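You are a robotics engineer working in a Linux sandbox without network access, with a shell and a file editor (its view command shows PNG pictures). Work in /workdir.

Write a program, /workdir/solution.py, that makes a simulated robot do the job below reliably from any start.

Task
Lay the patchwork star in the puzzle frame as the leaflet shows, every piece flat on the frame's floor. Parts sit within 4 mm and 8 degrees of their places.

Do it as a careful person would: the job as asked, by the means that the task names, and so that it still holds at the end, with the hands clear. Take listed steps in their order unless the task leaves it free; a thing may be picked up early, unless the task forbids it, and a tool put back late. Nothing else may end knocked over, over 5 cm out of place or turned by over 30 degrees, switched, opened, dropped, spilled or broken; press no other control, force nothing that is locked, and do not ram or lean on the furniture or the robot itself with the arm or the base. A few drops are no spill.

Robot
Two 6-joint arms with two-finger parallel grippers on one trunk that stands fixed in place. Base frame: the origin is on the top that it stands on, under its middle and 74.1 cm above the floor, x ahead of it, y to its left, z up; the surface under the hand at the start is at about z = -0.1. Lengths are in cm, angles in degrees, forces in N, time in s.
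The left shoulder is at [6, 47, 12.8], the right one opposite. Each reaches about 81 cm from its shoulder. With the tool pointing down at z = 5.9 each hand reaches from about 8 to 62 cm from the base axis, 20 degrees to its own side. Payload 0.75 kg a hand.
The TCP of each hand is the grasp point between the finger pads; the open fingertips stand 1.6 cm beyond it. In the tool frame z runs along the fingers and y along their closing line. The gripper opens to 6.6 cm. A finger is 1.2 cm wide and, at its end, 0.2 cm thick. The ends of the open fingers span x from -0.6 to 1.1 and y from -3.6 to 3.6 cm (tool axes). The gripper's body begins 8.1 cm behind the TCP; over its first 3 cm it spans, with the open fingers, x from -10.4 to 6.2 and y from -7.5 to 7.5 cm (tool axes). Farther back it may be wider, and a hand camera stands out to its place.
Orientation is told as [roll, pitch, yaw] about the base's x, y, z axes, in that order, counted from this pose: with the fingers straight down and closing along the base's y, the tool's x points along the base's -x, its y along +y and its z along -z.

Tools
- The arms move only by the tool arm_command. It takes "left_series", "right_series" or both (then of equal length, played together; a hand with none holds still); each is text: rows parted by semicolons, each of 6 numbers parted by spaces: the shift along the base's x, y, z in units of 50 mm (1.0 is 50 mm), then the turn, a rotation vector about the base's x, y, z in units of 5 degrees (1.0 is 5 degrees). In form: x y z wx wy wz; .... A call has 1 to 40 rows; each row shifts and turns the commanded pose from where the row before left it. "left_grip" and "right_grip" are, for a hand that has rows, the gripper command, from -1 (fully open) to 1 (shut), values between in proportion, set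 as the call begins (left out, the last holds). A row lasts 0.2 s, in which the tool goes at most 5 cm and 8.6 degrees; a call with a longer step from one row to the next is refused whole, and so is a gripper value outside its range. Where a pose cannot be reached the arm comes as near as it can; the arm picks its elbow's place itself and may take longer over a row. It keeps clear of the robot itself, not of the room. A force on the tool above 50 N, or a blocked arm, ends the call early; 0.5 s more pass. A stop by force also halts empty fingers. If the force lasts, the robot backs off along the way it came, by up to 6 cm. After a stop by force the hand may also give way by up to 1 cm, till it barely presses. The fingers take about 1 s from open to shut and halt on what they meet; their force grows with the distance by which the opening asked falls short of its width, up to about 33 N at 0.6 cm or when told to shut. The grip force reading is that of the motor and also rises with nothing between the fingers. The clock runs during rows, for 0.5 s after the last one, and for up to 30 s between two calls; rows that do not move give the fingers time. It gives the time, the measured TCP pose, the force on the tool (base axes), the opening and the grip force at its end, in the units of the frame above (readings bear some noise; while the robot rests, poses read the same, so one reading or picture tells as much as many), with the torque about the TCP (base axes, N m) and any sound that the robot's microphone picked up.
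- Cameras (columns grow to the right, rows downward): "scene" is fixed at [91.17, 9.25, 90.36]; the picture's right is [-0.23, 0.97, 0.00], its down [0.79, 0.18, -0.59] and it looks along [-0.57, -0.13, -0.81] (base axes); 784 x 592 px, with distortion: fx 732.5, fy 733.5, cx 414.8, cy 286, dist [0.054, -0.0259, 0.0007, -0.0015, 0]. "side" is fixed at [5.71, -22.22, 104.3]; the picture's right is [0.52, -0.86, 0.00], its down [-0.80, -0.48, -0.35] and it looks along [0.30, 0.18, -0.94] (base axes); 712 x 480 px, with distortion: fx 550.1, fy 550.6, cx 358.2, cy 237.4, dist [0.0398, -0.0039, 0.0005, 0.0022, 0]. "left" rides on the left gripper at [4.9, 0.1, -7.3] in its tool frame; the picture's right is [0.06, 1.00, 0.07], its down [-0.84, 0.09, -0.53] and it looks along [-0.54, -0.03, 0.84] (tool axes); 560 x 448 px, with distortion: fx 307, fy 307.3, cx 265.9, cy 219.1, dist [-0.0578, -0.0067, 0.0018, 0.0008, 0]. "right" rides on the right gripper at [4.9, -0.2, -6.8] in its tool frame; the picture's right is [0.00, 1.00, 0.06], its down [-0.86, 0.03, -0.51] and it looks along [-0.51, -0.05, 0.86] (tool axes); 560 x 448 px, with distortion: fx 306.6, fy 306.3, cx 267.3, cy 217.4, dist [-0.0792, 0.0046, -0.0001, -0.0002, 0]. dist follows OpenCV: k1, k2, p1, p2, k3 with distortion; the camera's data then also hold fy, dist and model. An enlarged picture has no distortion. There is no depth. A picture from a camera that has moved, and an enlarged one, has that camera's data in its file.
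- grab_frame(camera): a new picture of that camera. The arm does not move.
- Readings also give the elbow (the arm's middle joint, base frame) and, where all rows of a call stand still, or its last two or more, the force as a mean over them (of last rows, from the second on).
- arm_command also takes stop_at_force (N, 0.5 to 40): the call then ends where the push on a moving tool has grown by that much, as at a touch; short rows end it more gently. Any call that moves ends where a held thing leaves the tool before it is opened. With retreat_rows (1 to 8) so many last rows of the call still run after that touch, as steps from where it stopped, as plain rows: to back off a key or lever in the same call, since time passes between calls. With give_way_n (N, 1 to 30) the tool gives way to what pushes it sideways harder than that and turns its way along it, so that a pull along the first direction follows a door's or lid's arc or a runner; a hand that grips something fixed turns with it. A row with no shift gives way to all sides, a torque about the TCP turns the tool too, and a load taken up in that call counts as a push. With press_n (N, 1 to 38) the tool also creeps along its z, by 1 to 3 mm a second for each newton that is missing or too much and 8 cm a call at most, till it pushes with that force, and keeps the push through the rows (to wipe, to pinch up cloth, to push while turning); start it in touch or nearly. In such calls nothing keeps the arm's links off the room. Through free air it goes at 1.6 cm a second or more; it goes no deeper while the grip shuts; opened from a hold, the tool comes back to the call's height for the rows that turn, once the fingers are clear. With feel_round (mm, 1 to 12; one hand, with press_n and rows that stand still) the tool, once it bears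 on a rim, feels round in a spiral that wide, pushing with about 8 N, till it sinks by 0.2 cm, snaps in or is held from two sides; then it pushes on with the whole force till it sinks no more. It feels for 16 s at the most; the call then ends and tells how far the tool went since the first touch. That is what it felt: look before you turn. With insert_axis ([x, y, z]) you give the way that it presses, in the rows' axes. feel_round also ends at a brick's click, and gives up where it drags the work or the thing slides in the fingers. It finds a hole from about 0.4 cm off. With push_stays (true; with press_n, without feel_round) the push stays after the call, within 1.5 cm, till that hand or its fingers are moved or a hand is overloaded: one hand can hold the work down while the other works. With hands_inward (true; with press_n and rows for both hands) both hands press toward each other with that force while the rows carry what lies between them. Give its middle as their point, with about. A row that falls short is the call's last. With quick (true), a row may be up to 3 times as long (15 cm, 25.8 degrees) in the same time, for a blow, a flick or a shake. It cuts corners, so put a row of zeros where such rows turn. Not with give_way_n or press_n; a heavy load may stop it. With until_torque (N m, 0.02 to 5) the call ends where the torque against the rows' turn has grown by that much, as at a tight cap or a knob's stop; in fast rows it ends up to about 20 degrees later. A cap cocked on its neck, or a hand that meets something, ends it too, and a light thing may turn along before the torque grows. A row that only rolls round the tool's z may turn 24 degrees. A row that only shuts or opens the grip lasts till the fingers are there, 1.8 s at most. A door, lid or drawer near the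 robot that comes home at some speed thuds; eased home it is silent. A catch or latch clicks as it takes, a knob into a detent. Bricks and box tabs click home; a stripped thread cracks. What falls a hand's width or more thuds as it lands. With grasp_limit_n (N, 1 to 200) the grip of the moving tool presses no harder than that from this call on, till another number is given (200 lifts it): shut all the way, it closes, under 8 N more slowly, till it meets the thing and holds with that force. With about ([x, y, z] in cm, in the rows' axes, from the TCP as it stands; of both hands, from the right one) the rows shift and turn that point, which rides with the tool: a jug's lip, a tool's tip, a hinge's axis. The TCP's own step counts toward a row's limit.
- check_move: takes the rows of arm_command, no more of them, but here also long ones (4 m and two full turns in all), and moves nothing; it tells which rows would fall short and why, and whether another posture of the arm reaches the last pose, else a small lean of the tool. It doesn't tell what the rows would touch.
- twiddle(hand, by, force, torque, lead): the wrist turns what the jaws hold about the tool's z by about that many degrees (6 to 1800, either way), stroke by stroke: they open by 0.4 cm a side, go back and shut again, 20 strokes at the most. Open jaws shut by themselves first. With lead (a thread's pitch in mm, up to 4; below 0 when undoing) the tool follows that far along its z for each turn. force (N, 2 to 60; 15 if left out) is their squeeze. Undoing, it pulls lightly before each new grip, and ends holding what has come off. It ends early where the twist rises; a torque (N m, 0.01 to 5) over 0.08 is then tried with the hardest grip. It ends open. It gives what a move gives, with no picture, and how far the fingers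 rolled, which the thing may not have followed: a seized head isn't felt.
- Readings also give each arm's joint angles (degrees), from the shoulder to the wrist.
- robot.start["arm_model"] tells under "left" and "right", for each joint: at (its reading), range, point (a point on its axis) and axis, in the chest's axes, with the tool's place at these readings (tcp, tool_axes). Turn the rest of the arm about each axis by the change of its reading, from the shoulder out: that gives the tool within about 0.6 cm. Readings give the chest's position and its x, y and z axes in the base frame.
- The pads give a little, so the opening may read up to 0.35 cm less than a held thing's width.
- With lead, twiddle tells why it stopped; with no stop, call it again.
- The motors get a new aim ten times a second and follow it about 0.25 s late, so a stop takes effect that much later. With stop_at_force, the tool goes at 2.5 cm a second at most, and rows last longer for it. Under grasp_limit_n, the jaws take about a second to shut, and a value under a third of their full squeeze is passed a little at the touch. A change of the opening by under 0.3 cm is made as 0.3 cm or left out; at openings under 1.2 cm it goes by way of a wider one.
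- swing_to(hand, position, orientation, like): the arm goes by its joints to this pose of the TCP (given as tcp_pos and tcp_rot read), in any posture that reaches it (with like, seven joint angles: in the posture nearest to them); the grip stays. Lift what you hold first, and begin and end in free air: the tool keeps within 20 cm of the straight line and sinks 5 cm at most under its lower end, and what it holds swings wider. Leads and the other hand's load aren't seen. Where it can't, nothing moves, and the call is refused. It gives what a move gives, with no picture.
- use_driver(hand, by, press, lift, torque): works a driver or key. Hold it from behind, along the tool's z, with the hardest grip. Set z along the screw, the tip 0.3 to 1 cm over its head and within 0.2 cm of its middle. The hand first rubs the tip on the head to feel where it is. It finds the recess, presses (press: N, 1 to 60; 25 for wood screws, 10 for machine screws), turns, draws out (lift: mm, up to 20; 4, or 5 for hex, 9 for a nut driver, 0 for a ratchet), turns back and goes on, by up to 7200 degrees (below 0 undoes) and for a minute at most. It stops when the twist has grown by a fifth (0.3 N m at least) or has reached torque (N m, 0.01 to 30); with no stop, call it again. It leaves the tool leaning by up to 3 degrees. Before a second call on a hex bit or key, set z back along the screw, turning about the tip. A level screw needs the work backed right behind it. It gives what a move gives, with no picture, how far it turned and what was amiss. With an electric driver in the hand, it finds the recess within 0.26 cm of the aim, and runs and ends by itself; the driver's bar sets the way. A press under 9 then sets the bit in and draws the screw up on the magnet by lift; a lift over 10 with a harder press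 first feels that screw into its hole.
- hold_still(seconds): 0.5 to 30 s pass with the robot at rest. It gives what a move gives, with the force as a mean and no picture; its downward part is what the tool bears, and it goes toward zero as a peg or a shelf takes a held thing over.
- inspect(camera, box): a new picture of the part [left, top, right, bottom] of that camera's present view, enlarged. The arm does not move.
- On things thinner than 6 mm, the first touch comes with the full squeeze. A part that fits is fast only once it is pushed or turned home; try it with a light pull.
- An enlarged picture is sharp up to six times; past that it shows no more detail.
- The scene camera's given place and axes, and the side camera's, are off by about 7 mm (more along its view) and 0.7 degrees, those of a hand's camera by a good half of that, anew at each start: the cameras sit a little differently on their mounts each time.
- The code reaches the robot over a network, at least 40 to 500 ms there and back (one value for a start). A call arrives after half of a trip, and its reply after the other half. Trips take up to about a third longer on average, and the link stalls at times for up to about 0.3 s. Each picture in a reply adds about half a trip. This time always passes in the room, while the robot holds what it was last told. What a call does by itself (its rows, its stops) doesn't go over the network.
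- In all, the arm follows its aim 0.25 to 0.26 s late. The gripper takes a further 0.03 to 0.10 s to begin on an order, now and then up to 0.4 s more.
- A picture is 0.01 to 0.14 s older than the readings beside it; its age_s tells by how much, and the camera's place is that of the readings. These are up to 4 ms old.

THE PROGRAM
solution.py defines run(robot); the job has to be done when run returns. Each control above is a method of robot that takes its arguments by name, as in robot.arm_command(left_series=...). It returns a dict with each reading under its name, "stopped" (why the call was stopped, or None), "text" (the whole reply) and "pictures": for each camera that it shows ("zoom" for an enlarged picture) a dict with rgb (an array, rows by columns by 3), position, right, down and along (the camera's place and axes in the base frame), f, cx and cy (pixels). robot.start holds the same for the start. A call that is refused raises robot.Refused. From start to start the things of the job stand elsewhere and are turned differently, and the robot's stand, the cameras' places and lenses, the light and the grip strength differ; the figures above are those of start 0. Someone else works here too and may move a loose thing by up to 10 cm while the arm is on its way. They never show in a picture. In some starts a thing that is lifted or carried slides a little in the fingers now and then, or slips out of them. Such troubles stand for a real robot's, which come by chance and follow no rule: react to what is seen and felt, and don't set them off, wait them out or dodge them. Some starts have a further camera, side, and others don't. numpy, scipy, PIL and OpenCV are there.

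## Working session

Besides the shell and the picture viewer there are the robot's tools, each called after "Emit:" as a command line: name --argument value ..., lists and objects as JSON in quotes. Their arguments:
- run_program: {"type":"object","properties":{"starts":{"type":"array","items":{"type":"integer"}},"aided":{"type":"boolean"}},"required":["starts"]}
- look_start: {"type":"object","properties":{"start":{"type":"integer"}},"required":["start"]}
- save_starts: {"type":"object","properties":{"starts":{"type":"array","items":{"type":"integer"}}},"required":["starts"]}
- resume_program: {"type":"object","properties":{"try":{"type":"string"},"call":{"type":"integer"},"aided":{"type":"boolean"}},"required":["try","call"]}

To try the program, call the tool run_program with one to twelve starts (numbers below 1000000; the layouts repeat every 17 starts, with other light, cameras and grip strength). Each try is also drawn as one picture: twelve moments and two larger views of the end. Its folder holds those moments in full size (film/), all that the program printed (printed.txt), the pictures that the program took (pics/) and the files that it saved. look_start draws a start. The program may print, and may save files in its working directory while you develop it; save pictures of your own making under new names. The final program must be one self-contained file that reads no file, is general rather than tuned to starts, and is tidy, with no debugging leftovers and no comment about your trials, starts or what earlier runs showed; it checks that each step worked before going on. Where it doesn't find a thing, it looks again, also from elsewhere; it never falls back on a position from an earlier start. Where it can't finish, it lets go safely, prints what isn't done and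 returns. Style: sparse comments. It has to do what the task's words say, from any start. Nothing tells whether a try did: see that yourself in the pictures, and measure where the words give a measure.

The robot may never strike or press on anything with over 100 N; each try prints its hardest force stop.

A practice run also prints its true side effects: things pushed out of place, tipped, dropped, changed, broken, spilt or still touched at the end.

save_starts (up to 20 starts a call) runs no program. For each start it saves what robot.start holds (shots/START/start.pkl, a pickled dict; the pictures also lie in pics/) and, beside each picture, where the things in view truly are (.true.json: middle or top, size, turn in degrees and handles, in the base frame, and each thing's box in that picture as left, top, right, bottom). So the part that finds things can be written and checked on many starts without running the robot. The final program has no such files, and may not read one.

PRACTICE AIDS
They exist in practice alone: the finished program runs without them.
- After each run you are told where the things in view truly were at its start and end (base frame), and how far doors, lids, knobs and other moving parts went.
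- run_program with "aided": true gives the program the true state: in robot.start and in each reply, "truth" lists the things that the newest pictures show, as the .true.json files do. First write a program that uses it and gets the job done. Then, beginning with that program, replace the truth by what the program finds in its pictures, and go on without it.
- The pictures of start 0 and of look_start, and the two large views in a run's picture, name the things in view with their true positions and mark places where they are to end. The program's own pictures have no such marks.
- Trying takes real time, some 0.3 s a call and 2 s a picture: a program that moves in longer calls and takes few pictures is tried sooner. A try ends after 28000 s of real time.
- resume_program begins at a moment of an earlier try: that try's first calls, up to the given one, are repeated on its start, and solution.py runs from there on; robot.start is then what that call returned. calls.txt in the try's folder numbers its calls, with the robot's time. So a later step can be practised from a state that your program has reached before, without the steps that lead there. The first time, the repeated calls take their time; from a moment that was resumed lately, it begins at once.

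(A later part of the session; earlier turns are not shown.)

View /workdir/tmp/a.png

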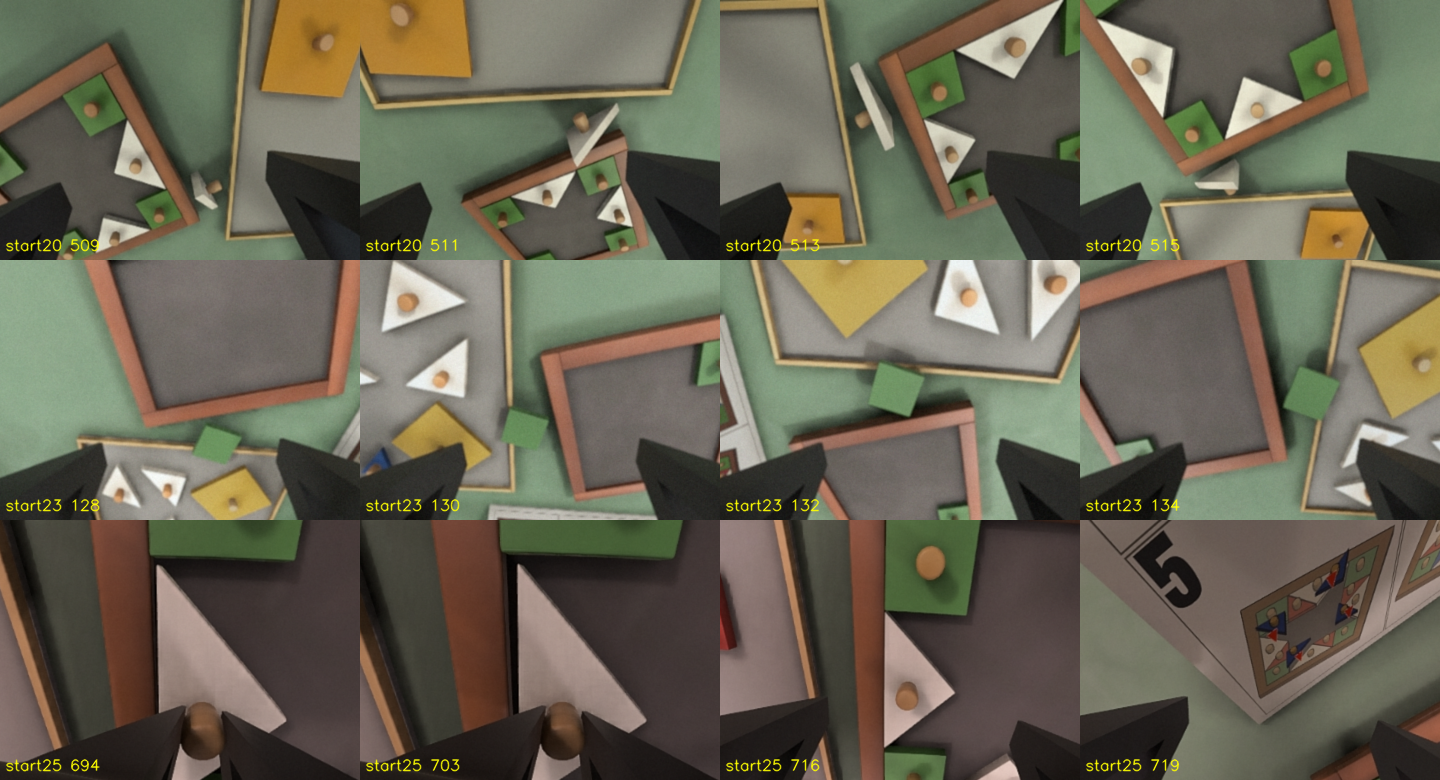

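```bash
cd /workdir && wc -l src/*.py && cat dev/build.sh && cat dev/faults.py && cat dev/ed.py
```

```text
  194 src/a_geo.py
  236 src/b_vis.py
  239 src/c_find.py
  278 src/d_arm.py
  228 src/e_scene.py
  179 src/f_plan.py
  378 src/g_job.py
 1732 total
#!/bin/bash
# build.sh [final] | build.sh dev "extra python"
cd /workdir
cat src/*.py > solution.py
if [ "$1" != final ]; then
python - "$2" <<'PY'
import sys
t=open('/workdir/dev/trace_tail.py').read().replace("exec(open('/workdir/dev/hooks.py').read())",open('/workdir/dev/hooks.py').read())
open('/workdir/solution.py','a').write(t+sys.argv[1]+'\n')
PY
fi
python -c "import solution" && wc -l solution.py; rm -rf __pycache__

def _rng():
    if 'rng' not in _G: _G['rng']=np.random.default_rng(int(abs(sum(_G['rec'].start['left_tcp_pos'])+_G['rec'].start['pictures']['left']['f'])*1000)); _G['drops']=0; _G['shift']=int(_G['rng'].integers(1,30)); _G['n']=0
    return _G['rng']
def _shift(s):
    r=_rng(); _G['n']+=1
    if _G['n']!=_G['shift']: return
    sc=s.scene; a=r.uniform(0,6.28); d=r.uniform(2,9); T=sc.frame.pose@flat(d*np.cos(a),d*np.sin(a),0,r.uniform(-20,20)*DEG)@inverse(sc.frame.pose)
    for b in [p for p in sc.pieces if sc.in_frame(p.pose)]+[sc.frame]: b.pose=T@b.pose
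    _log('FAULT shift %.1f'%d,yaw_of(T)/DEG,'held' if s.held else '')
def _drop(s):
    r=_rng(); arm=s.plan.arm
    if _G['drops']>=5 or r.random()>0.28 or s.scene.in_frame(s.plan.piece.pose): return _shift(s)
    _G['drops']+=1; path=arm.chain.arc(arm.pose,s.goal(s.CARRY)); p=path[int(r.uniform(0.2,0.9)*(len(path)-1))]
    s.travel(arm,shifted(p,UP*(s.scene.table_z+1.55*s.scene.cell+3-p[2,3]))); arm.grip(1.9); arm.grip(0)
    b=Body(s.held.kind,arm.pose@s.held.pose); _G['rec'].grab_frame(camera=arm.side); _log('FAULT drop',b.kind,'inframe' if s.scene.in_frame(b.pose) else '',_pp(b.pose),_vs(b))
    raise Trouble('dropped')
_hook(Job,'lay',before=_drop)
_hook(Job,'approach',before=_shift)
def edit(p,*pairs):
    p='/workdir/'+p; s=open(p).read()
    for pr in pairs:
        if len(pr)==3:
            a=s.index(pr[0]); b=s.index(pr[1],a) if pr[1] else len(s); s=s[:a]+pr[2]+s[b:]
        else:
            assert s.count(pr[0])==1,(s.count(pr[0]),pr[0]); s=s.replace(*pr)
    open(p,'w').write(s)
```

```bash
cd /workdir && cat src/g_job.py
```

```text
class Job:
    CARRY = 4.2

    def __init__(self, robot):
        self.arms = [Arm(robot, "left"), Arm(robot, "right")]
        self.scene = Scene(self.arms)
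        self.planner = Planner(self.scene)
        self.slots = []
        self.out = sorted(self.arms, key=lambda arm: -abs(arm.read[1, 3]))
        self.held = self.fallen = self.plan = None
        self.layings = Counter()
        self.setbacks = (Trouble, robot.Refused)

    def travel(self, arm, goal):
        """Takes the hand to a pose above the work, with the other arm out of the way."""
        self.park(but=arm)
        self.out = [arm]
        self.cross(arm, goal)

    def cross(self, arm, goal):
        level = self.scene.table_z + (1 + 0.55 * (self.held is not None)) * self.scene.cell + 3
        if arm.pose[2, 3] < level - 0.5:
            arm.glide(shifted(arm.pose, UP * (level - arm.pose[2, 3])), 1.2)
        above = shifted(goal, UP * max(level - goal[2, 3], 0))
        arm.trace(self.planner.path(arm, above))
        if goal[2, 3] < level - 0.3:
            arm.glide(goal, 1.0)

    def park(self, but=None):
        for arm in [arm for arm in self.out if arm is not but]:
            self.cross(arm, pose(arm.chain.shoulder + (24, 0, 12), TOOL_DOWN))
            self.out.remove(arm)

    def aim_camera(self, arm, target, distance, yaw=None, slant=0.0):
        yaw = arm.yaw if yaw is None else yaw
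        self.travel(arm, self.planner.viewpoint(arm, np.asarray(target, float), distance, yaw, slant))

    def look_at(self, arm, *where):
        self.aim_camera(arm, *where)
        return self.sight_held(arm) if self.held else arm.look()

    def sweep(self, arm, yaw, distance):
        """Takes the camera over the arm's half of the table, stop by stop."""
        side = np.sign(arm.chain.shoulder[1])
        for x, y in ((22, 52), (42, 52), (42, 33), (22, 33), (22, 14), (42, 14), (34, -3)):
            self.aim_camera(arm, (x, side * y, 0), distance, side * yaw)
            yield arm.picture(), arm.read

    def find_frame(self, arm):
        """Looks for the frame where it was, then all round that place."""
        last = self.scene.frame.pose[:3, 3] if self.scene.frame else np.array([34.0, 0, 2])
        for index, (x, y) in enumerate(((0, 0), (0, -9), (9, 0), (0, 9), (-9, 0), (0, -20), (0, 20))):
            heading = np.arctan2(*(last - arm.chain.shoulder)[1::-1]) + 0.8 * (-1) ** index
            if self.scene.spot_frame(arm, self.look_at(arm, last + (x, y, 0), 30, heading if index else None)):
                return
        raise Trouble("the frame is not to be seen")

    def calibrate(self, arm, views):
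        for distance, turn_by in views:
            middle = self.scene.frame.pose[:3, 3]
            heading = np.arctan2(*(middle - arm.chain.shoulder)[1::-1])
            if not self.scene.spot_frame(arm, self.look_at(arm, middle, distance, heading + turn_by * DEG, 20 * DEG)):
                self.find_frame(arm)

    def read_leaflet(self, arm):
        middle = self.scene.frame.pose[:3, 3]
        for (x, y), distance in product(((24, -8), (24, 6), (24, -22), (32, -8), (14, -8)), (28, 20)):
            self.slots = read_leaflet(self.look_at(arm, middle + (x, y, 6), distance, 0.0, 55 * DEG))
            if self.slots:
                return
        raise Trouble("the leaflet could not be read")

    def prepare(self):
        pictures = []
        for arm in self.arms:
            taken, readings = zip(*self.sweep(arm, -90 * DEG, 36))
            arm.camera = HandCamera(taken, readings, arm.opening)
            pictures += [(arm, picture) for picture in taken]
            self.find_frame(arm)
            self.calibrate(arm, ((27, -70), (38, 0), (27, 80)))
        self.scene.take_stock([arm.view_of(picture) for arm, picture in pictures])
        self.read_leaflet(self.arms[-1])
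        for arm in self.arms[::-1]:
            self.calibrate(arm, ((17, 30), (17, -120)))

    def survey(self, arm, target, *how):
        """Looks at a place and brings the scene up to date. Returns the pieces seen."""
        view = self.look_at(arm, target, *how)
        if self.scene.in_frame(pose(target)) and not self.scene.sight_frame(arm, view):
            raise Trouble("the frame is not where it was")
        return self.scene.update(view)

    def search(self, kind):
        """Looks for a missing piece where it was last, then over the whole table."""
        scene = self.scene
        place = scene.lost_at.get(kind, scene.frame.pose[:3, 3])
        arms = sorted(self.arms, key=lambda arm: norm(arm.chain.shoulder - place) - 20 * (arm in self.out))
        for distance, yaw in ((27, None), (27, 90 * DEG), (27, -90 * DEG), (19, 0), (19, 180 * DEG)):
            self.survey(arms[0], place, distance, yaw)
            if not scene.missing(kind):
                return
        for yaw, arm in product((0, 70 * DEG), arms):
            for picture, _ in self.sweep(arm, yaw, 28):
                scene.update(arm.view_of(picture))
                if not scene.missing(kind):
                    return
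        self.fallen = Body(kind, pose(place))
        raise Trouble(f"a {kind} piece is not to be found")

    def look_round(self, arm, piece, distance):
        """Looks from four sides for a piece that fell."""
        place, views = piece.pose[:3, 3], []
        heading = np.arctan2(*(place - arm.chain.shoulder)[1::-1])
        for yaw in np.radians([135, 45, -45, -135]) * (-1 if wrap(arm.yaw - heading) < 0 else 1):
            views.append(self.look_at(arm, place, distance, heading + yaw, 30 * DEG))
            self.scene.sight_frame(arm, views[-1])
        return self.scene.locate(views, piece)

    def rescue(self):
        """Finds the piece that fell and picks it up, unless it lies flat."""
        arm = self.out[-1]
        piece = self.look_round(arm, self.fallen, 28)
        if piece and not self.scene.lies_flat(piece):
            self.fallen, arm = piece, self.planner.rescue(piece, self.arms).arm
        piece = piece and self.look_round(arm, piece, 19)
        if piece and self.scene.lies_flat(piece):
            self.scene.pieces.append(piece)
        elif piece:
            self.plan = self.planner.rescue(piece, [arm])
            self.pick_up(self.plan)
        self.fallen = None

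    def pick_up(self, plan):
        arm, tool = plan.arm, plan.piece.pose @ plan.grip
        arm.grip(GRIP_OPENING + 0.3)
        self.travel(arm, tool @ pose(-4 * UP))
        for back in (2.5, 1.2, 0):
            arm.settle(tool @ pose(-back * UP), within(0.13, 0.13, 1.5, 1.5), 6)
        arm.grip(0)
        if arm.opening < Arm.EMPTY:
            raise Trouble("the fingers missed the fallen piece")
        self.held, self.fallen = Body(plan.piece.kind, inverse(plan.grip)), None
        arm.glide(shifted(arm.pose, 7 * UP), 1.2)
        self.travel(arm, self.goal(7.5))

    def approach(self):
        """Plans a move and looks closely at its piece, until plan and picture agree. None if no move is left."""
        scene, seen, looker = self.scene, [], None
        for attempt in range(8):
            slots = self.due_slots()
            if not slots:
                return None
            if scene.missing(slots[0].kind):
                self.search(slots[0].kind)
                continue
            laid = [scene.occupant(slot) for slot in self.slots if slot not in slots]
            plan = self.planner.next_move([p for p in scene.pieces if p.kind == slots[0].kind and p not in laid], slots)
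            if plan.arm is looker and plan.piece in seen:
                return plan
            looker, plan.piece.seen_from = plan.arm, np.inf
            yaw = yaw_of((plan.piece.pose @ plan.grip)[:3, :3] @ TOOL_DOWN) + max(attempt - 2, 0)
            seen = self.survey(looker, plan.piece.pose[:3, 3], 19, yaw, 15 * DEG)
        raise Trouble("no piece shows clearly enough to be taken")

    def take(self, plan):
        arm, piece, scene = plan.arm, plan.piece, self.scene
        self.travel(arm, piece.pose @ shifted(plan.grip, 3.3 * UP))
        arm.grip(GRIP_OPENING)
        for _ in range(3):
            before = piece.pose
            self.sight_piece(arm, piece, spread_of(0.3, 0.3, 0.5 + tilt_of(before) / DEG / 3, 2))
            arm.settle(piece.pose @ shifted(plan.grip, 2.2 * UP), within(0.15, 0.4, 1.5, 1.5))
            if norm(piece.pose[:3, 3] - before[:3, 3]) < 0.3:
                break
        scene.forget(piece)
        self.fallen = piece
        arm.settle(piece.pose @ plan.grip, within(0.13, 0.13, 1.2, 1.5), 8)
        if arm.amiss(piece.pose @ plan.grip, within(0.35, 0.4, 5, 10)).any():
            raise Trouble("the fingers did not get round the knob")
        arm.grip(0)
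        if abs(arm.opening - 2 * KNOB_RADIUS * scene.cell) > 0.5:
            raise Trouble("the fingers missed the knob")
        self.sight_piece(arm, piece, spread_of(0.2, 0.05, 1, 3))
        self.held, self.fallen = Body(piece.kind, inverse(arm.pose) @ piece.pose), None

    def sight_piece(self, arm, piece, spread):
        edges = refit(arm.look(), piece.kind, piece.pose, self.scene.around(piece), self.scene.cell, spread, 2 * spread[0, 0])
        if edges.support() < 0.6 or edges.sides_found() < 2:
            raise Trouble("the piece is not where it was")
        piece.pose = edges.body.pose

    def holds_knob(self):
        return self.held is not None and self.held.pose[2, 2] < -0.5

    def sight_held(self, arm):
        """Measures how the piece sits in the fingers. Returns the view of everything else."""
        view, cell, held = arm.look(), self.scene.cell, self.held
        if arm.opening < Arm.EMPTY:
            raise Trouble("the piece has left the fingers")
        if self.holds_knob():
            fits = {scale: refit(view, held.kind, arm.pose @ held.pose, [], cell, slides(held.pose, scale), 0.1 + 0.16 * scale)
                    for scale in (1, 2.5, 5)}
            edges = fits[max(fits, key=lambda scale: fits[scale].merit - 0.03 * scale)]
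            if edges.support() >= 0.5:
                held.pose = inverse(arm.pose) @ edges.body.pose
            elif self.plan.slot:
                raise Trouble("the piece is not in the fingers as it was")
        view.clear = view.without([Body(held.kind, arm.pose @ held.pose)], cell)
        return view

    def sight_work(self, arm):
        if not self.scene.sight_frame(arm, self.sight_held(arm)):
            raise Trouble("the frame is not where it was")

    def goal(self, height, home=False):
        """The tool's pose that has the held piece at this height over where it goes down, or over its home."""
        place, slot = self.plan.place, self.plan.slot
        if slot:
            aim = self.scene.home(slot) if home else self.scene.entry(slot)
            yaw = yaw_of(place) - yaw_of(aim)
            place = aim @ flat(0, 0, 0, yaw - wrap(yaw, self.held.period))
        goal = shifted(place, height * UP) @ inverse(self.held.pose)
        if self.plan.arm.chain.room(goal).min() < -10 * DEG:
            raise Trouble("the place is out of reach with this grip")
        return goal

    def lay(self):
        """Lowers the piece clear of its neighbours, then slides it home just above the frame's floor."""
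        arm, slot, scene = self.plan.arm, self.plan.slot, self.scene
        if arm.amiss(self.goal(0, home=True), within(0.9, 0.4, 5, 14)).any():
            self.travel(arm, self.goal(self.CARRY))
            self.sight_work(arm)
            arm.settle(self.goal(self.CARRY - 0.6), within(0.2, 0.4, 1.5, 1))
            arm.glide(self.goal(THICKNESS * scene.cell + 0.8))
            self.sight_work(arm)
            self.lower(arm, scene.hemmed_in(slot) or scene.leeway(slot.kind, scene.entry(slot)) < 0.15)
        if slot.offset.any():
            arm.settle(self.goal(0.17, home=True), within(0.07, 0.13, 1.5, 0.7), 8)
        arm.settle(self.goal(0.1, home=True), within(0.25, 0.16, 3, 3), 3)
        self.layings[slot] += 1
        self.release(arm)

    def lower(self, arm, tight):
        """Takes the piece down past its neighbours' edges; lifts and aims it anew if it comes to rest on one."""
        rim, exact = THICKNESS * self.scene.cell, 0.05 if tight else 0.1
        for _ in range(6):
            arm.settle(self.goal(rim + (0.2 if tight else 0.3)), within(exact, 0.13, 0.9, 0.6), 20)
            arm.inch(self.goal(rim - 0.25), within(exact, 0.15, 1.2, 0.5))
            arm.settle(self.goal(0.25), within(0.15, 0.18, 1.5, 0.8), 4)
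            if tight:
                self.sight_work(arm)
            piece = arm.pose @ self.held.pose
            heights = apply(piece, raised(self.held.outline) * self.scene.cell)[:, 2] - self.scene.resting_height(piece)
            if heights.mean() < 0.6 * rim and heights.max() < rim - 0.15:
                return
            arm.settle(self.goal(rim + 0.5), within(0.2, 0.2, 1.5, 1), 5)
            self.sight_work(arm)
        raise Trouble("the piece does not go down into its place")

    def set_down(self):
        arm = self.plan.arm
        self.travel(arm, self.goal(self.CARRY))
        (self.sight_work if self.scene.in_frame(self.plan.place) else self.sight_held)(arm)
        arm.glide(self.goal(1.5))
        arm.glide(self.goal(0.5))
        arm.settle(self.goal(0.05), within(0.3, 0.12, 2, 3), 3)
        self.release(arm)

    def let_go(self, arm):
        arm.grip(max(GRIP_OPENING, min(arm.opening + 1, Arm.OPEN)))
        if tilt_of(arm.pose) < 145 * DEG:
            arm.glide(arm.pose @ pose(-3 * UP))
        above = shifted(arm.pose, 3.3 * UP)
        arm.glide(above)
        arm.settle(above, within(1, 1, 5, 5), 3)
        arm.grip(Arm.OPEN)

    def release(self, arm):
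        """Lets go, backs off and looks at how the piece lies."""
        piece, self.held = Body(self.held.kind, arm.pose @ self.held.pose), None
        self.scene.pieces.append(piece)
        if tilt_of(piece.pose) > 10 * DEG:
            self.scene.forget(piece)
            self.fallen = piece
        self.scene.cov += self.scene.frame_doubt(0.1)
        self.let_go(arm)
        if not self.fallen:
            self.survey(arm, piece.pose[:3, 3], 18, None, 15 * DEG)

    def due_slots(self):
        """The open slots of the leaflet's present step, with those whose piece crowds the empty middle."""
        scene, slots = self.scene, []
        for slot in self.slots:
            piece = scene.occupant(slot)
            if not piece or (self.layings[slot] < 3 and not scene.occupant(self.slots[-1])
                             and scene.clearance(piece) < 0.09):
                slots.append(slot)
        return [slot for slot in slots if slot.kind == slots[0].kind]

    def inspect(self):
        """Looks the star over closely. True if every piece was seen in its place."""
        scene, arm = self.scene, self.out[-1]
        unseen = [scene.occupant(slot) for slot in self.slots]
        for piece in unseen:
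            piece.seen_from = np.inf
        for index in range(10):
            target = 0.7 * unseen[0].pose[:3, 3] + 0.3 * scene.frame.pose[:3, 3]
            seen = self.survey(arm, target, 19, index * 100 * DEG, 10 * DEG)
            unseen = [piece for piece in unseen if piece not in seen]
            if self.due_slots() or not unseen:
                return not self.due_slots()
        raise Trouble("not every piece could be checked")

    def recover(self, in_a_row):
        """Takes stock after a setback: what is in the fingers, and where the frame is."""
        arm = self.out[-1]
        if self.held:
            arm.grip(0)
        if self.held and arm.opening < Arm.EMPTY:
            place = self.scene.lost_at[self.held.kind] = np.r_[arm.pose[:2, 3], self.scene.resting_height(arm.pose)]
            self.held, self.fallen = None, Body(self.held.kind, pose(place))
        if self.held and in_a_row > 2:
            self.plan = self.plan._replace(place=self.plan.piece.pose, slot=None)
            return
        if not self.held:
            self.let_go(arm)
        self.find_frame(arm)
        if self.holds_knob():
            self.plan = self.planner.onward(self.plan, self.held, self.due_slots())

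    def build(self):
        in_a_row = 0
        for _ in range(90):
            try:
                if in_a_row:
                    self.recover(in_a_row)
                if self.fallen:
                    self.rescue()
                if not self.held:
                    self.plan = self.approach()
                    if self.plan:
                        self.take(self.plan)
                    elif self.inspect():
                        return
                if self.held:
                    (self.lay if self.plan.slot else self.set_down)()
                in_a_row = 0
            except self.setbacks:
                in_a_row += 1
                if in_a_row > 5:
                    raise
        raise Trouble("the pieces do not stay in their places")

    def withdraw(self):
        """Puts back what is still in the fingers and takes the hands away."""
        if self.held:
            self.plan = self.plan._replace(place=self.plan.piece.pose, slot=None)
            with suppress(*self.setbacks):
                self.set_down()
        for _ in range(2):
            with suppress(*self.setbacks):
                for arm in self.out:
                    if arm.opening < Arm.OPEN - 1:
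                        self.let_go(arm)
                self.park()


def run(robot):
    job = Job(robot)
    try:
        job.prepare()
        job.build()
        print("The star is laid.")
    except job.setbacks as trouble:
        unlaid = Counter(slot.kind for slot in job.slots if not job.scene.occupant(slot)) if job.slots else COUNTS
        print(f"Not finished: {trouble}. Pieces not in place: {dict(unlaid)}.")
    finally:
        job.withdraw()
```

```bash
cd /workdir && cat src/f_plan.py src/e_scene.py
```

```text
YAWS = np.radians(np.arange(0, 360, 10))
LEANS = np.radians([0, -10, 10, -20, 20, -28, 30])
PAD = np.array([0.28, 0, 0.9])
GRIP_HEIGHT = 0.26
GRIP_OPENING = 2.5
GRIPPER_BODY = raised(rim_points(np.array([[-10.4, -7.5], [6.5, -7.5], [6.5, 7.5], [-10.4, 7.5]]), 0, 4), -8.1)
Plan = namedtuple("Plan", "cost arm piece grip place slot")


class Planner:
    """Chooses arms, grips, viewpoints and paths."""

    def __init__(self, scene):
        self.scene, self.room = scene, scene.room

    @staticmethod
    def body_points(tools):
        return GRIPPER_BODY @ np.swapaxes(tools[..., :3, :3], -1, -2) + tools[..., None, :3, 3]

    def crowding(self, tools):
        return 0.5 * np.maximum(self.room.intrusion(self.body_points(tools)) + 1, 0) ** 2

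    def viewpoint(self, arm, target, distance, yaw, slant=0.0):
        """A tool pose that has the target in the free part of the picture, from farther off if need be."""
        axes = tool_axes(yaw + YAWS[:, None], np.radians(np.arange(-20, 51, 10)))
        rays = axes @ unit(np.array([-0.36, 0, 1]))
        farther = np.arange(0, 37, 3).reshape(-1, 1, 1)
        tools = pose(target - (distance + farther)[..., None] * rays - axes @ arm.camera.seat[:3, 3], axes)
        askew = (np.arccos(-rays[..., 2]) - slant) / 0.6
        cost = (arm.chain.strain(tools) + wrap(YAWS)[:, None] ** 2 + askew ** 2 + 5 * askew ** 4 + 0.6 * farther
                + self.crowding(tools) + np.maximum(self.scene.table_z + 9 - tools[..., 2, 3], 0) * 100)
        if np.isinf(cost.min()):
            raise Trouble("no view of that place is in reach")
        return tools.reshape(-1, 4, 4)[cost.argmin()]

    def path(self, arm, goal):
        """Readings that lead to the goal, bowed away from whatever stands near the way."""
        path = arm.chain.arc(arm.read, arm.reading_at(goal))
        bow = np.sin(np.pi * eased(len(path)))[:, None]
        options = []
        for shift in product((0, -4, 4, -9, 9), (0, -6, 6), (0, 8)):
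            tools = shifted(path, bow * shift)
            options.append((self.crowding(tools).max() + np.minimum(arm.chain.strain(tools), 60).mean()
                            + 0.05 * norm(np.multiply(shift, (1, 1, 4))), tools))
        return min(options, key=itemgetter(0))[1]

    def grips(self):
        return pose(UP * GRIP_HEIGHT * self.scene.cell, tool_axes(YAWS[:, None], LEANS)) @ pose(-PAD)

    def awkwardness(self, arm, piece, tools):
        """The cost of tool poses that hold the piece at one place, from posture and from things close by."""
        cell, middle = self.scene.cell, tools.reshape(-1, 4, 4)[:, :3, 3].mean(0)
        cost = np.maximum(arm.chain.strain(tools), arm.chain.strain(shifted(tools, 6 * UP))) + self.crowding(tools)
        for other in self.scene.pieces:
            if other is not piece and norm(other.pose[:3, 3] - middle) < 6.5:
                knob = apply(other.pose, UP * KNOB_HEIGHT * cell) - tools[..., :3, 3]
                x, y, z = np.einsum("...i,...ij->j...", knob, tools[..., :3, :3])
                depth = np.maximum(1.6 - z, 0)
                room = np.hypot(np.maximum(np.abs(x - PAD[0]) - 0.5 - 0.3 * depth, 0),
                                np.maximum(np.abs(y) - GRIP_OPENING / 2 - 0.15 - 0.41 * depth, 0))
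                cost = cost + 12 * np.maximum(KNOB_RADIUS * cell + 0.7 - room, 0) ** 2
        return cost

    def grip_costs(self, arm, piece, place):
        return self.awkwardness(arm, piece, place @ self.grips()) + 0.2 * np.abs(LEANS / 0.35) + 0.4 * (LEANS / 0.35) ** 4

    def places(self, piece, slot):
        return [self.scene.place_of(slot) @ flat(0, 0, 0, yaw) for yaw in np.arange(0, 6, piece.period)]

    def stops(self, piece):
        """Free places for setting a piece down: on the bare table, or in the middle of the frame."""
        scene, cell = self.scene, self.scene.cell
        others = [other for other in scene.pieces if other is not piece]
        radius = norm(piece.outline).max() * cell
        spots = self.room.bare_spots([scene.frame, *others], cell, radius + 0.5)
        stops = sorted(raised(spots, scene.table_z + THICKNESS * cell), key=lambda stop: abs(stop[1]) + 0.3 * abs(stop[0] - 25))
        middle = np.r_[scene.frame.pose[:2, 3], scene.resting_height(scene.frame.pose)]
        free = all(gap_between(circle(radius, 16) + middle[:2], other.footprint(cell)) > 0.7 for other in others)
        return stops[:60] + [middle] * free

    def direct(self, piece, slot):
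        plans = []
        for arm in self.scene.arms:
            taking = self.grip_costs(arm, piece, piece.pose)
            for place in self.places(piece, slot):
                cost = taking + self.grip_costs(arm, piece, place)
                way = 0.01 * norm(place[:3, 3] - piece.pose[:3, 3]) + 0.05 * abs(wrap(yaw_of(place) - yaw_of(piece.pose)))
                plans.append(Plan(cost.min() + way, arm, piece, self.grips().reshape(-1, 4, 4)[cost.argmin()], place, slot))
        plan = min(plans, key=itemgetter(0))
        return plan._replace(cost=np.inf) if self.scene.in_the_way(slot, piece) else plan

    def by_way_of_a_stop(self, piece, slot):
        """A plan to set the piece down where it can be taken again, turned or by the other arm."""
        arms = self.scene.arms
        turned = (np.arange(len(YAWS))[:, None] + np.arange(len(YAWS))) % len(YAWS)
        taking = {arm: self.grip_costs(arm, piece, piece.pose) for arm in arms}
        laying = {arm: np.min([self.grip_costs(arm, piece, place) for place in self.places(piece, slot)], 0) if slot else 0
                  for arm in arms}
        plans = [Plan(np.inf, None, piece, None, None, None)]
        for stop in self.stops(piece):
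            there = {arm: self.grip_costs(arm, piece, pose(stop))[turned] for arm in arms}
            onward = np.min([(there[arm] + laying[arm]).min((1, 2)) for arm in arms], 0)
            way = 0.01 * (norm(stop - piece.pose[:3, 3]) + norm(stop - self.scene.frame.pose[:3, 3]))
            for arm in arms:
                cost = there[arm] + taking[arm] + onward[:, None, None]
                yaw, *grip = np.unravel_index(cost.argmin(), cost.shape)
                plans.append(Plan(cost.min() + way + 2, arm, piece, self.grips()[tuple(grip)], flat(*stop, YAWS[yaw]), None))
        return min(plans, key=itemgetter(0))

    def next_move(self, pieces, slots):
        """The easiest move of the best pairing of pieces and slots; a piece astray in the frame goes first."""
        for piece, slot in product(pieces, slots):
            if self.scene.nearly_in(piece, slot) and not self.scene.in_the_way(slot, piece):
                pieces, slots = [piece], [slot]
        plans = [[self.direct(piece, slot) for slot in slots] for piece in pieces]
        pairs = zip(*linear_sum_assignment([[min(plan.cost, 5) for plan in row] for row in plans]))
        plan = min((plans[row][column] for row, column in pairs),
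                   key=lambda plan: (not self.scene.in_frame(plan.piece.pose), plan.cost))
        blocking = self.scene.in_the_way(plan.slot, plan.piece)
        if blocking:
            plan = self.by_way_of_a_stop(max(blocking, key=lambda piece: piece.pose[2, 3]), None)
        elif plan.cost > 2.5:
            plan = min(plan, self.by_way_of_a_stop(plan.piece, plan.slot), key=itemgetter(0))
        if plan.cost > 55:
            self.scene.forget(plan.piece)
            raise Trouble(f"a {plan.piece.kind} piece or its place is out of reach")
        return plan

    def face_grips(self, piece):
        """Grips on a piece's two faces: the cost, the tool's pose as it comes and once it holds, and the slant from
        which the piece falls flat when let go."""
        cell = self.scene.cell
        normals, offsets = sides(piece.outline * cell)
        for yaw, side, skew in product(YAWS, (UP, -UP), np.radians([-20, 0, 20])):
            out = about("z", yaw)[:, 0]
            edge = 1 / (normals @ out[:2] / offsets).max()
            depth = min(edge - KNOB_RADIUS * cell - 0.4, 1.9)
            pads = pose(out * (edge - depth + 0.7) - UP * THICKNESS * cell / 2, np.c_[np.cross(out, side), side, -out])
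            yield (1 + 2 * (1.9 - depth) ** 2 + 2 * abs(skew), pads @ pose(rotation=about("x", skew)) @ pose(-PAD),
                   pads @ pose(-PAD), pose(rotation=about("y", -48 * DEG) @ about("z", -yaw)))

    def stooping(self, arm, piece, tools):
        """Like awkwardness, for tool poses that lean so far that the gripper's body comes near the table or a knob."""
        body, ground = self.body_points(tools), self.scene.frame.pose[2, 3]
        for other in self.scene.pieces:
            knob = apply(other.pose, UP * KNOB_HEIGHT * self.scene.cell)
            ground = np.maximum(ground, knob[2] - np.maximum(norm(body[..., :2] - knob[:2]) - 3.5, 0))
        return (self.awkwardness(arm, piece, tools) + 3 * np.maximum(ground + 1.2 - body[..., 2], 0).max(-1) ** 2
                + 4 * (1 + tools[..., 2, 2]))

    def rescue(self, piece, arms):
        """A plan to take a fallen piece by its knob or its faces and stand it on a free place."""
        cell = self.scene.cell
        by_knob = [(4 * (1 + grip[2, 2]), grip, grip, pose()) for grip in self.grips().reshape(-1, 4, 4)]
        costs, comings, grips, slants = map(np.array, zip(*by_knob, *self.face_grips(piece)))
        taking = np.array([costs + self.stooping(arm, piece, piece.pose @ comings) for arm in arms])
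        which, best = np.unravel_index(taking.argmin(), taking.shape)
        gripped = Body(piece.kind, piece.pose @ comings[best] @ inverse(grips[best]))
        sunk = (apply(slants[best], raised(piece.outline, -THICKNESS))[:, 2].min() + THICKNESS) * cell
        plan = Plan(25, arms[which], gripped, grips[best], None, None)
        for stop in self.stops(piece):
            places = pose(stop - UP * sunk, about("z", YAWS)) @ slants[best]
            cost = taking.min() + self.stooping(plan.arm, piece, places @ plan.grip) + 0.03 * abs(stop[1])
            plan = min(plan, plan._replace(cost=cost.min(), place=places[cost.argmin()]), key=itemgetter(0))
        if plan.place is None:
            raise Trouble(f"a fallen {piece.kind} piece is out of reach")
        return plan

    def onward(self, plan, held, slots):
        """The plan made anew for a piece that is already in the fingers."""
        grip = inverse(held.pose)
        options = [(0, place, slot) for slot in slots if slot.kind == held.kind and not self.scene.in_the_way(slot, held)
                   for place in self.places(held, slot)]
        options += [(4 + 0.01 * abs(stop[1]), flat(*stop, yaw), None) for stop in self.stops(held) for yaw in YAWS[::4]]
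        plans = [Plan(cost + self.awkwardness(plan.arm, held, place @ grip), plan.arm, plan.piece, grip, place, slot)
                 for cost, place, slot in options]
        return min([plan._replace(cost=20, place=plan.piece.pose, slot=None), *plans], key=itemgetter(0))


class Scene:
    """The frame and the pieces as last seen. Each sight of the frame also calibrates the arm, by a Kalman filter
    whose state is both arms' errors, the frame's place and yaw, and the size of a cell."""

    def __init__(self, arms):
        self.arms = arms
        self.room = Room()
        self.cell = 4.5
        self.frame = None
        self.pieces = []
        self.lost_at = {}
        self.tints = defaultdict(list)
        self.cov = np.diag(np.r_[Arm.ERRORS, Arm.ERRORS, 0, 0, 1.0, 0, 0.06] ** 2)
        self.sighted_from = {arm: arm.read for arm in arms}

    @property
    def table_z(self):
        return self.frame.pose[2, 3] - FRAME_HEIGHT * self.cell if self.frame else 0.0

    def place_of(self, slot, shift=np.zeros(3)):
        return self.frame.pose @ pose((slot.place[:3, 3] + shift) * self.cell, slot.place[:3, :3])

    def in_frame(self, place):
        return np.abs(apply(inverse(self.frame.pose), place[:3, 3])[:2]).max() < FRAME_OUTER * self.cell

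    def frame_doubt(self, shift):
        return np.diag(np.r_[np.zeros(len(self.cov) - 5), shift, shift, 0, min(5 * shift, 6) * DEG, 0] ** 2)

    def sight_frame(self, arm, view, guess=None, shift=0.0):
        """Fits the frame and what lies in it, where it was or at a guess. False if the picture disagrees."""
        end = (self.arms.index(arm) + 1) * len(Arm.ERRORS)
        moved = step_between(self.sighted_from[arm], arm.read)
        keep, fresh = np.ones(len(self.cov)), np.zeros(len(self.cov))
        keep[end - 6:end] = np.exp(-0.03 - norm(moved[:3]) / 15 - norm(moved[3:]))
        fresh[end - 6:end] = Arm.PASSING ** 2
        cov = self.cov * np.outer(keep, keep) + np.diag(fresh * (1 - keep ** 2)) + self.frame_doubt(shift)
        frame = Body("frame", self.frame.pose if guess is None else guess)
        laid = {piece: Body(piece.kind, frame.pose @ inverse(self.frame.pose) @ piece.pose)
                for piece in self.pieces if self.in_frame(piece.pose)}

        tool, middle = arm.pose[:3, 3], frame.pose[:3, 3]
        slopes = np.zeros((6, len(cov)))
        slopes[:, end - len(Arm.ERRORS):end] = arm.effects(arm.read)
        slopes[:3, -5:] = -np.c_[np.eye(3), np.cross(UP, tool - middle), view.pose[:3, 3] - middle]
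        slopes[5, -2] = -1
        doubt = slopes @ cov @ slopes.T
        fitted = copy(view)
        spreads = {frame: np.zeros((6, 6))} | {body: spread_of(0.05, 0.01, 0.2, 1) for body in laid.values()}
        reach = (30, 12, 4) if np.trace(doubt) > 0.2 else (14, 4)
        edges, remaining = fit(fitted, spreads, [], self.cell, reach, np.linalg.cholesky(doubt), tool)
        good = np.concatenate([edge.good for edge in edges.values()])
        if good.sum() < 12 or max(good.mean(), edges[frame].support() * (edges[frame].sides_found() > 3)) < 0.65:
            return False
        if guess is not None and edges[frame].sides_found() < 5:
            return False
        surprise = step_between(arm.pose, fitted.pose @ inverse(arm.camera.seat))
        if not shift and surprise @ np.linalg.solve(doubt, surprise) > 30:
            return self.sight_frame(arm, view, shift=0.5)

        gain = cov @ slopes.T @ np.linalg.inv(doubt)
        self.cov = cov - gain @ (doubt - remaining) @ gain.T
        into, cell = inverse(frame.pose), self.cell
        seen = into @ fitted.pose
        arm.errors[-6:] *= keep[end - 1]
        for _ in range(3):
            camera = frame.pose @ pose(seen[:3, 3] * self.cell / cell, seen[:3, :3])
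            change = gain @ step_between(arm.pose, camera @ inverse(arm.camera.seat))
            for each, part in zip(self.arms, change[:-5].reshape(2, -1)):
                each.errors += part
            frame.pose = stepped(frame.pose, np.r_[change[-5:-2], UP * change[-2]])
            self.cell *= 1 + change[-1]
        for piece, body in laid.items():
            piece.pose = frame.pose @ inverse(self.frame.pose) @ piece.pose
        self.frame, self.sighted_from[arm], view.pose = frame, arm.read, arm.pose @ arm.camera.seat
        view.tied_to_frame = True
        return True

    def spot_frame(self, arm, view):
        """Looks for the frame anywhere in the picture."""
        if self.frame and self.sight_frame(arm, view):
            return True
        scales = (1,) if self.pieces else (0.92, 1, 1.08)
        for guess in frame_guesses(view, self.table_z + FRAME_HEIGHT * self.cell, self.cell, scales):
            if self.frame:
                before = yaw_of(self.frame.pose)
                guess = flat(*guess[:3, 3], before + wrap(yaw_of(guess) - before, np.pi / 2))
            if self.sight_frame(arm, view, guess, shift=3):
                return True
        return False

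    def resting_height(self, place):
        if self.in_frame(place):
            return self.frame.pose[2, 3] + (THICKNESS - FRAME_DEPTH) * self.cell
        return self.table_z + THICKNESS * self.cell + 0.3

    def around(self, piece):
        return [self.frame, *(other for other in self.pieces if other is not piece)]

    def measure(self, view, piece):
        """The pose of a piece near where it is thought to be, lying flat if that fits the picture; else None."""
        guess, others = piece.pose, self.around(piece)
        level = flat(*guess[:2, 3], self.resting_height(guess), yaw_of(guess))
        spread = spread_of(0.5, 0.02, 0.2, 10) if self.in_frame(guess) else spread_of(0.5, 0.4, 0.8, 10)
        best = refit(view, piece.kind, level, others, self.cell, spread, 0.7)
        unmoved = self.in_frame(guess) and piece in self.pieces and norm(best.body.pose[:3, 3] - guess[:3, 3]) < 0.15
        for start, spread, doubt in ((level, spread, 1.5), (guess, spread_of(0.5, 0.5, 12, 10), 0.8)):
            if best.support() < (0.6 if unmoved else 0.85):
                other = refit(view, piece.kind, start, others, self.cell, spread, doubt)
                if other.support() > best.support() + 0.12:
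                    best = other
        plain = best.support() > 0.72 and best.sides_found() > 2 and coloured_right(view, best.body, self.cell)
        return best.body.pose if best.share > 0.52 and (plain or unmoved and best.support() > 0.6) else None

    def visibility(self, view, piece):
        knob = apply(piece.pose, [UP * KNOB_HEIGHT * self.cell])
        if view.slant(knob)[0] > 50 * DEG or not view.shows(knob)[0]:
            return 0
        return Edges(view, piece, [self.frame, *self.pieces], self.cell, 1).share

    def update(self, view, kinds=()):
        """Measures the pieces in plain sight, forgets those that are gone and looks for the missing ones.
        Returns the pieces that it saw."""
        seen = []
        for piece in list(self.pieces):
            distance, share = norm(piece.pose[:3, 3] - view.pose[:3, 3]), self.visibility(view, piece)
            if share < 0.55 or distance > 1.4 * piece.seen_from or self.in_frame(piece.pose) and not view.tied_to_frame:
                continue
            found = self.measure(view, piece)
            if found is not None:
                piece.pose, piece.seen_from, piece.misses = found, distance, 0
                seen.append(piece)
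            elif share > 0.7:
                piece.misses += 1 if coloured_right(view, piece, self.cell) else 3
            if piece.misses > 2:
                self.forget(piece)
        wanted = [kind for kind in COUNTS if kind in kinds or self.missing(kind)]
        for kind, guess in piece_guesses(view, self.table_z + 0.35 * self.cell, self.cell, wanted):
            guess = pose(view.on_level(view.project(guess[None, :3, 3]), self.resting_height(guess))[0], guess[:3, :3])
            found = None if self.taken(kind, guess) else self.measure(view, Body(kind, guess))
            if found is not None and not self.taken(kind, found):
                seen.append(Body(kind, found, norm(found[:3, 3] - view.pose[:3, 3])))
                self.pieces.append(seen[-1])
        for piece in seen:
            self.tints[piece.kind].append(tint_of(view, piece, self.cell))
        return seen

    def locate(self, views, piece):
        """A piece that fell near this one's place, however it lies; None if the views do not show it."""
        tint = np.median(self.tints[piece.kind] or [(0, 0)], 0) @ [1, 1j]
        near = np.r_[piece.pose[:2, 3], self.table_z]
        place = Silhouettes(views, piece.kind, tint, self.around(piece), self.cell, near, self.room).best()
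        return None if place is None or not 0 < place[2, 3] - near[2] < 6 else Body(piece.kind, place)

    def lies_flat(self, piece):
        return tilt_of(piece.pose) < 6 * DEG and abs(piece.pose[2, 3] - self.resting_height(piece.pose)) < 0.6

    def forget(self, piece):
        self.pieces.remove(piece)
        self.lost_at[piece.kind] = piece.pose[:3, 3]

    def take_stock(self, views):
        """Keeps the pieces that most views agree on and maps the room round them."""
        for view in views:
            self.update(view, COUNTS)
        votes = Counter(piece for piece, view in product(self.pieces, views)
                        if self.visibility(view, piece) > 0.55 and self.measure(view, piece) is not None)
        self.room.add(views, self.table_z, self.frame, [piece for piece in votes if votes[piece] > 1], self.cell)
        self.pieces = []
        for piece, _ in votes.most_common():
            if self.missing(piece.kind) and not self.room.rules_out(piece.pose):
                self.pieces.append(piece)

    def taken(self, kind, place):
        """Whether something known is already where a piece seems to be."""
        x, y, z = apply(inverse(self.frame.pose), place[:3, 3]) / self.cell
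        in_wall = FRAME_INNER - 0.2 < max(abs(x), abs(y)) < FRAME_OUTER + 0.2 and z < 0.12 - 0.2 * tilt_of(place)
        outline = Body(kind, place).footprint(self.cell)
        return in_wall or self.room.rules_out(place) or any(
            gap_between(outline, piece.footprint(self.cell)) < -0.8 if piece.kind == kind
            else norm(piece.pose[:3, 3] - place[:3, 3]) < 0.3 * self.cell for piece in self.pieces)

    def missing(self, kind):
        return sum(piece.kind == kind for piece in self.pieces) < COUNTS[kind]

    def in_the_way(self, slot, piece):
        outline = Body(slot.kind, self.place_of(slot)).footprint(self.cell)
        return [other for other in self.pieces
                if other is not piece and gap_between(outline, other.footprint(self.cell)) < -0.3]

    def offset(self, piece, slot, shift=np.zeros(3)):
        """How far a piece is from its slot: across, in height, in tilt and in yaw."""
        local = inverse(self.place_of(slot, shift)) @ piece.pose
        return np.abs([norm(local[:2, 3]), local[2, 3], tilt_of(local), wrap(yaw_of(local), piece.period)])

    def nearly_in(self, piece, slot):
        return (self.offset(piece, slot) < (0.7, 0.3, 4 * DEG, 12 * DEG)).all()

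    def occupant(self, slot):
        for piece in self.pieces:
            if piece.kind == slot.kind and (self.offset(piece, slot) < (0.34, 0.15, 2.5 * DEG, 5 * DEG)).all():
                return piece
        return None

    def clearance(self, piece):
        """The gap between a piece and the place of the middle square."""
        return gap_between(piece.footprint(self.cell), Body("yellow", self.frame.pose).footprint(self.cell))

    def hemmed_in(self, slot):
        return any(kind == "yellow" for kind in [slot.kind, *(p.kind for p in self.pieces if self.in_frame(p.pose))])

    def leeway(self, kind, places):
        """The gap that a piece would have to the nearest neighbour or wall, at each of these places."""
        outlines = OUTLINES[kind] * self.cell @ np.swapaxes(places[..., :2, :2], -1, -2) + places[..., None, :2, 3]
        walls = [apply(self.frame.pose, raised(wall) * self.cell)[:, :2] for wall in WALLS]
        return np.min([gap_between(outlines, other) for other in walls + [p.footprint(self.cell) for p in self.pieces]], 0)

    def entry(self, slot):
        """Where a piece goes down on its way into the slot: amid the room that its neighbours leave."""
        steps = np.linspace(-1, 1, 13)
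        trials = np.array(list(product(steps, steps, steps[::2])))
        places = (self.place_of(slot, slot.outward + slot.offset * (not self.hemmed_in(slot)))
                  @ pose(trials * (0.15, 0.15, 0), about("z", trials[:, 2] * 1.5 * DEG)))
        return places[np.argmax(np.minimum(self.leeway(slot.kind, places), 0.45) - 0.05 * norm(trials) ** 2)]

    def home(self, slot):
        return self.entry(slot) if self.hemmed_in(slot) else self.place_of(slot, slot.outward)
```

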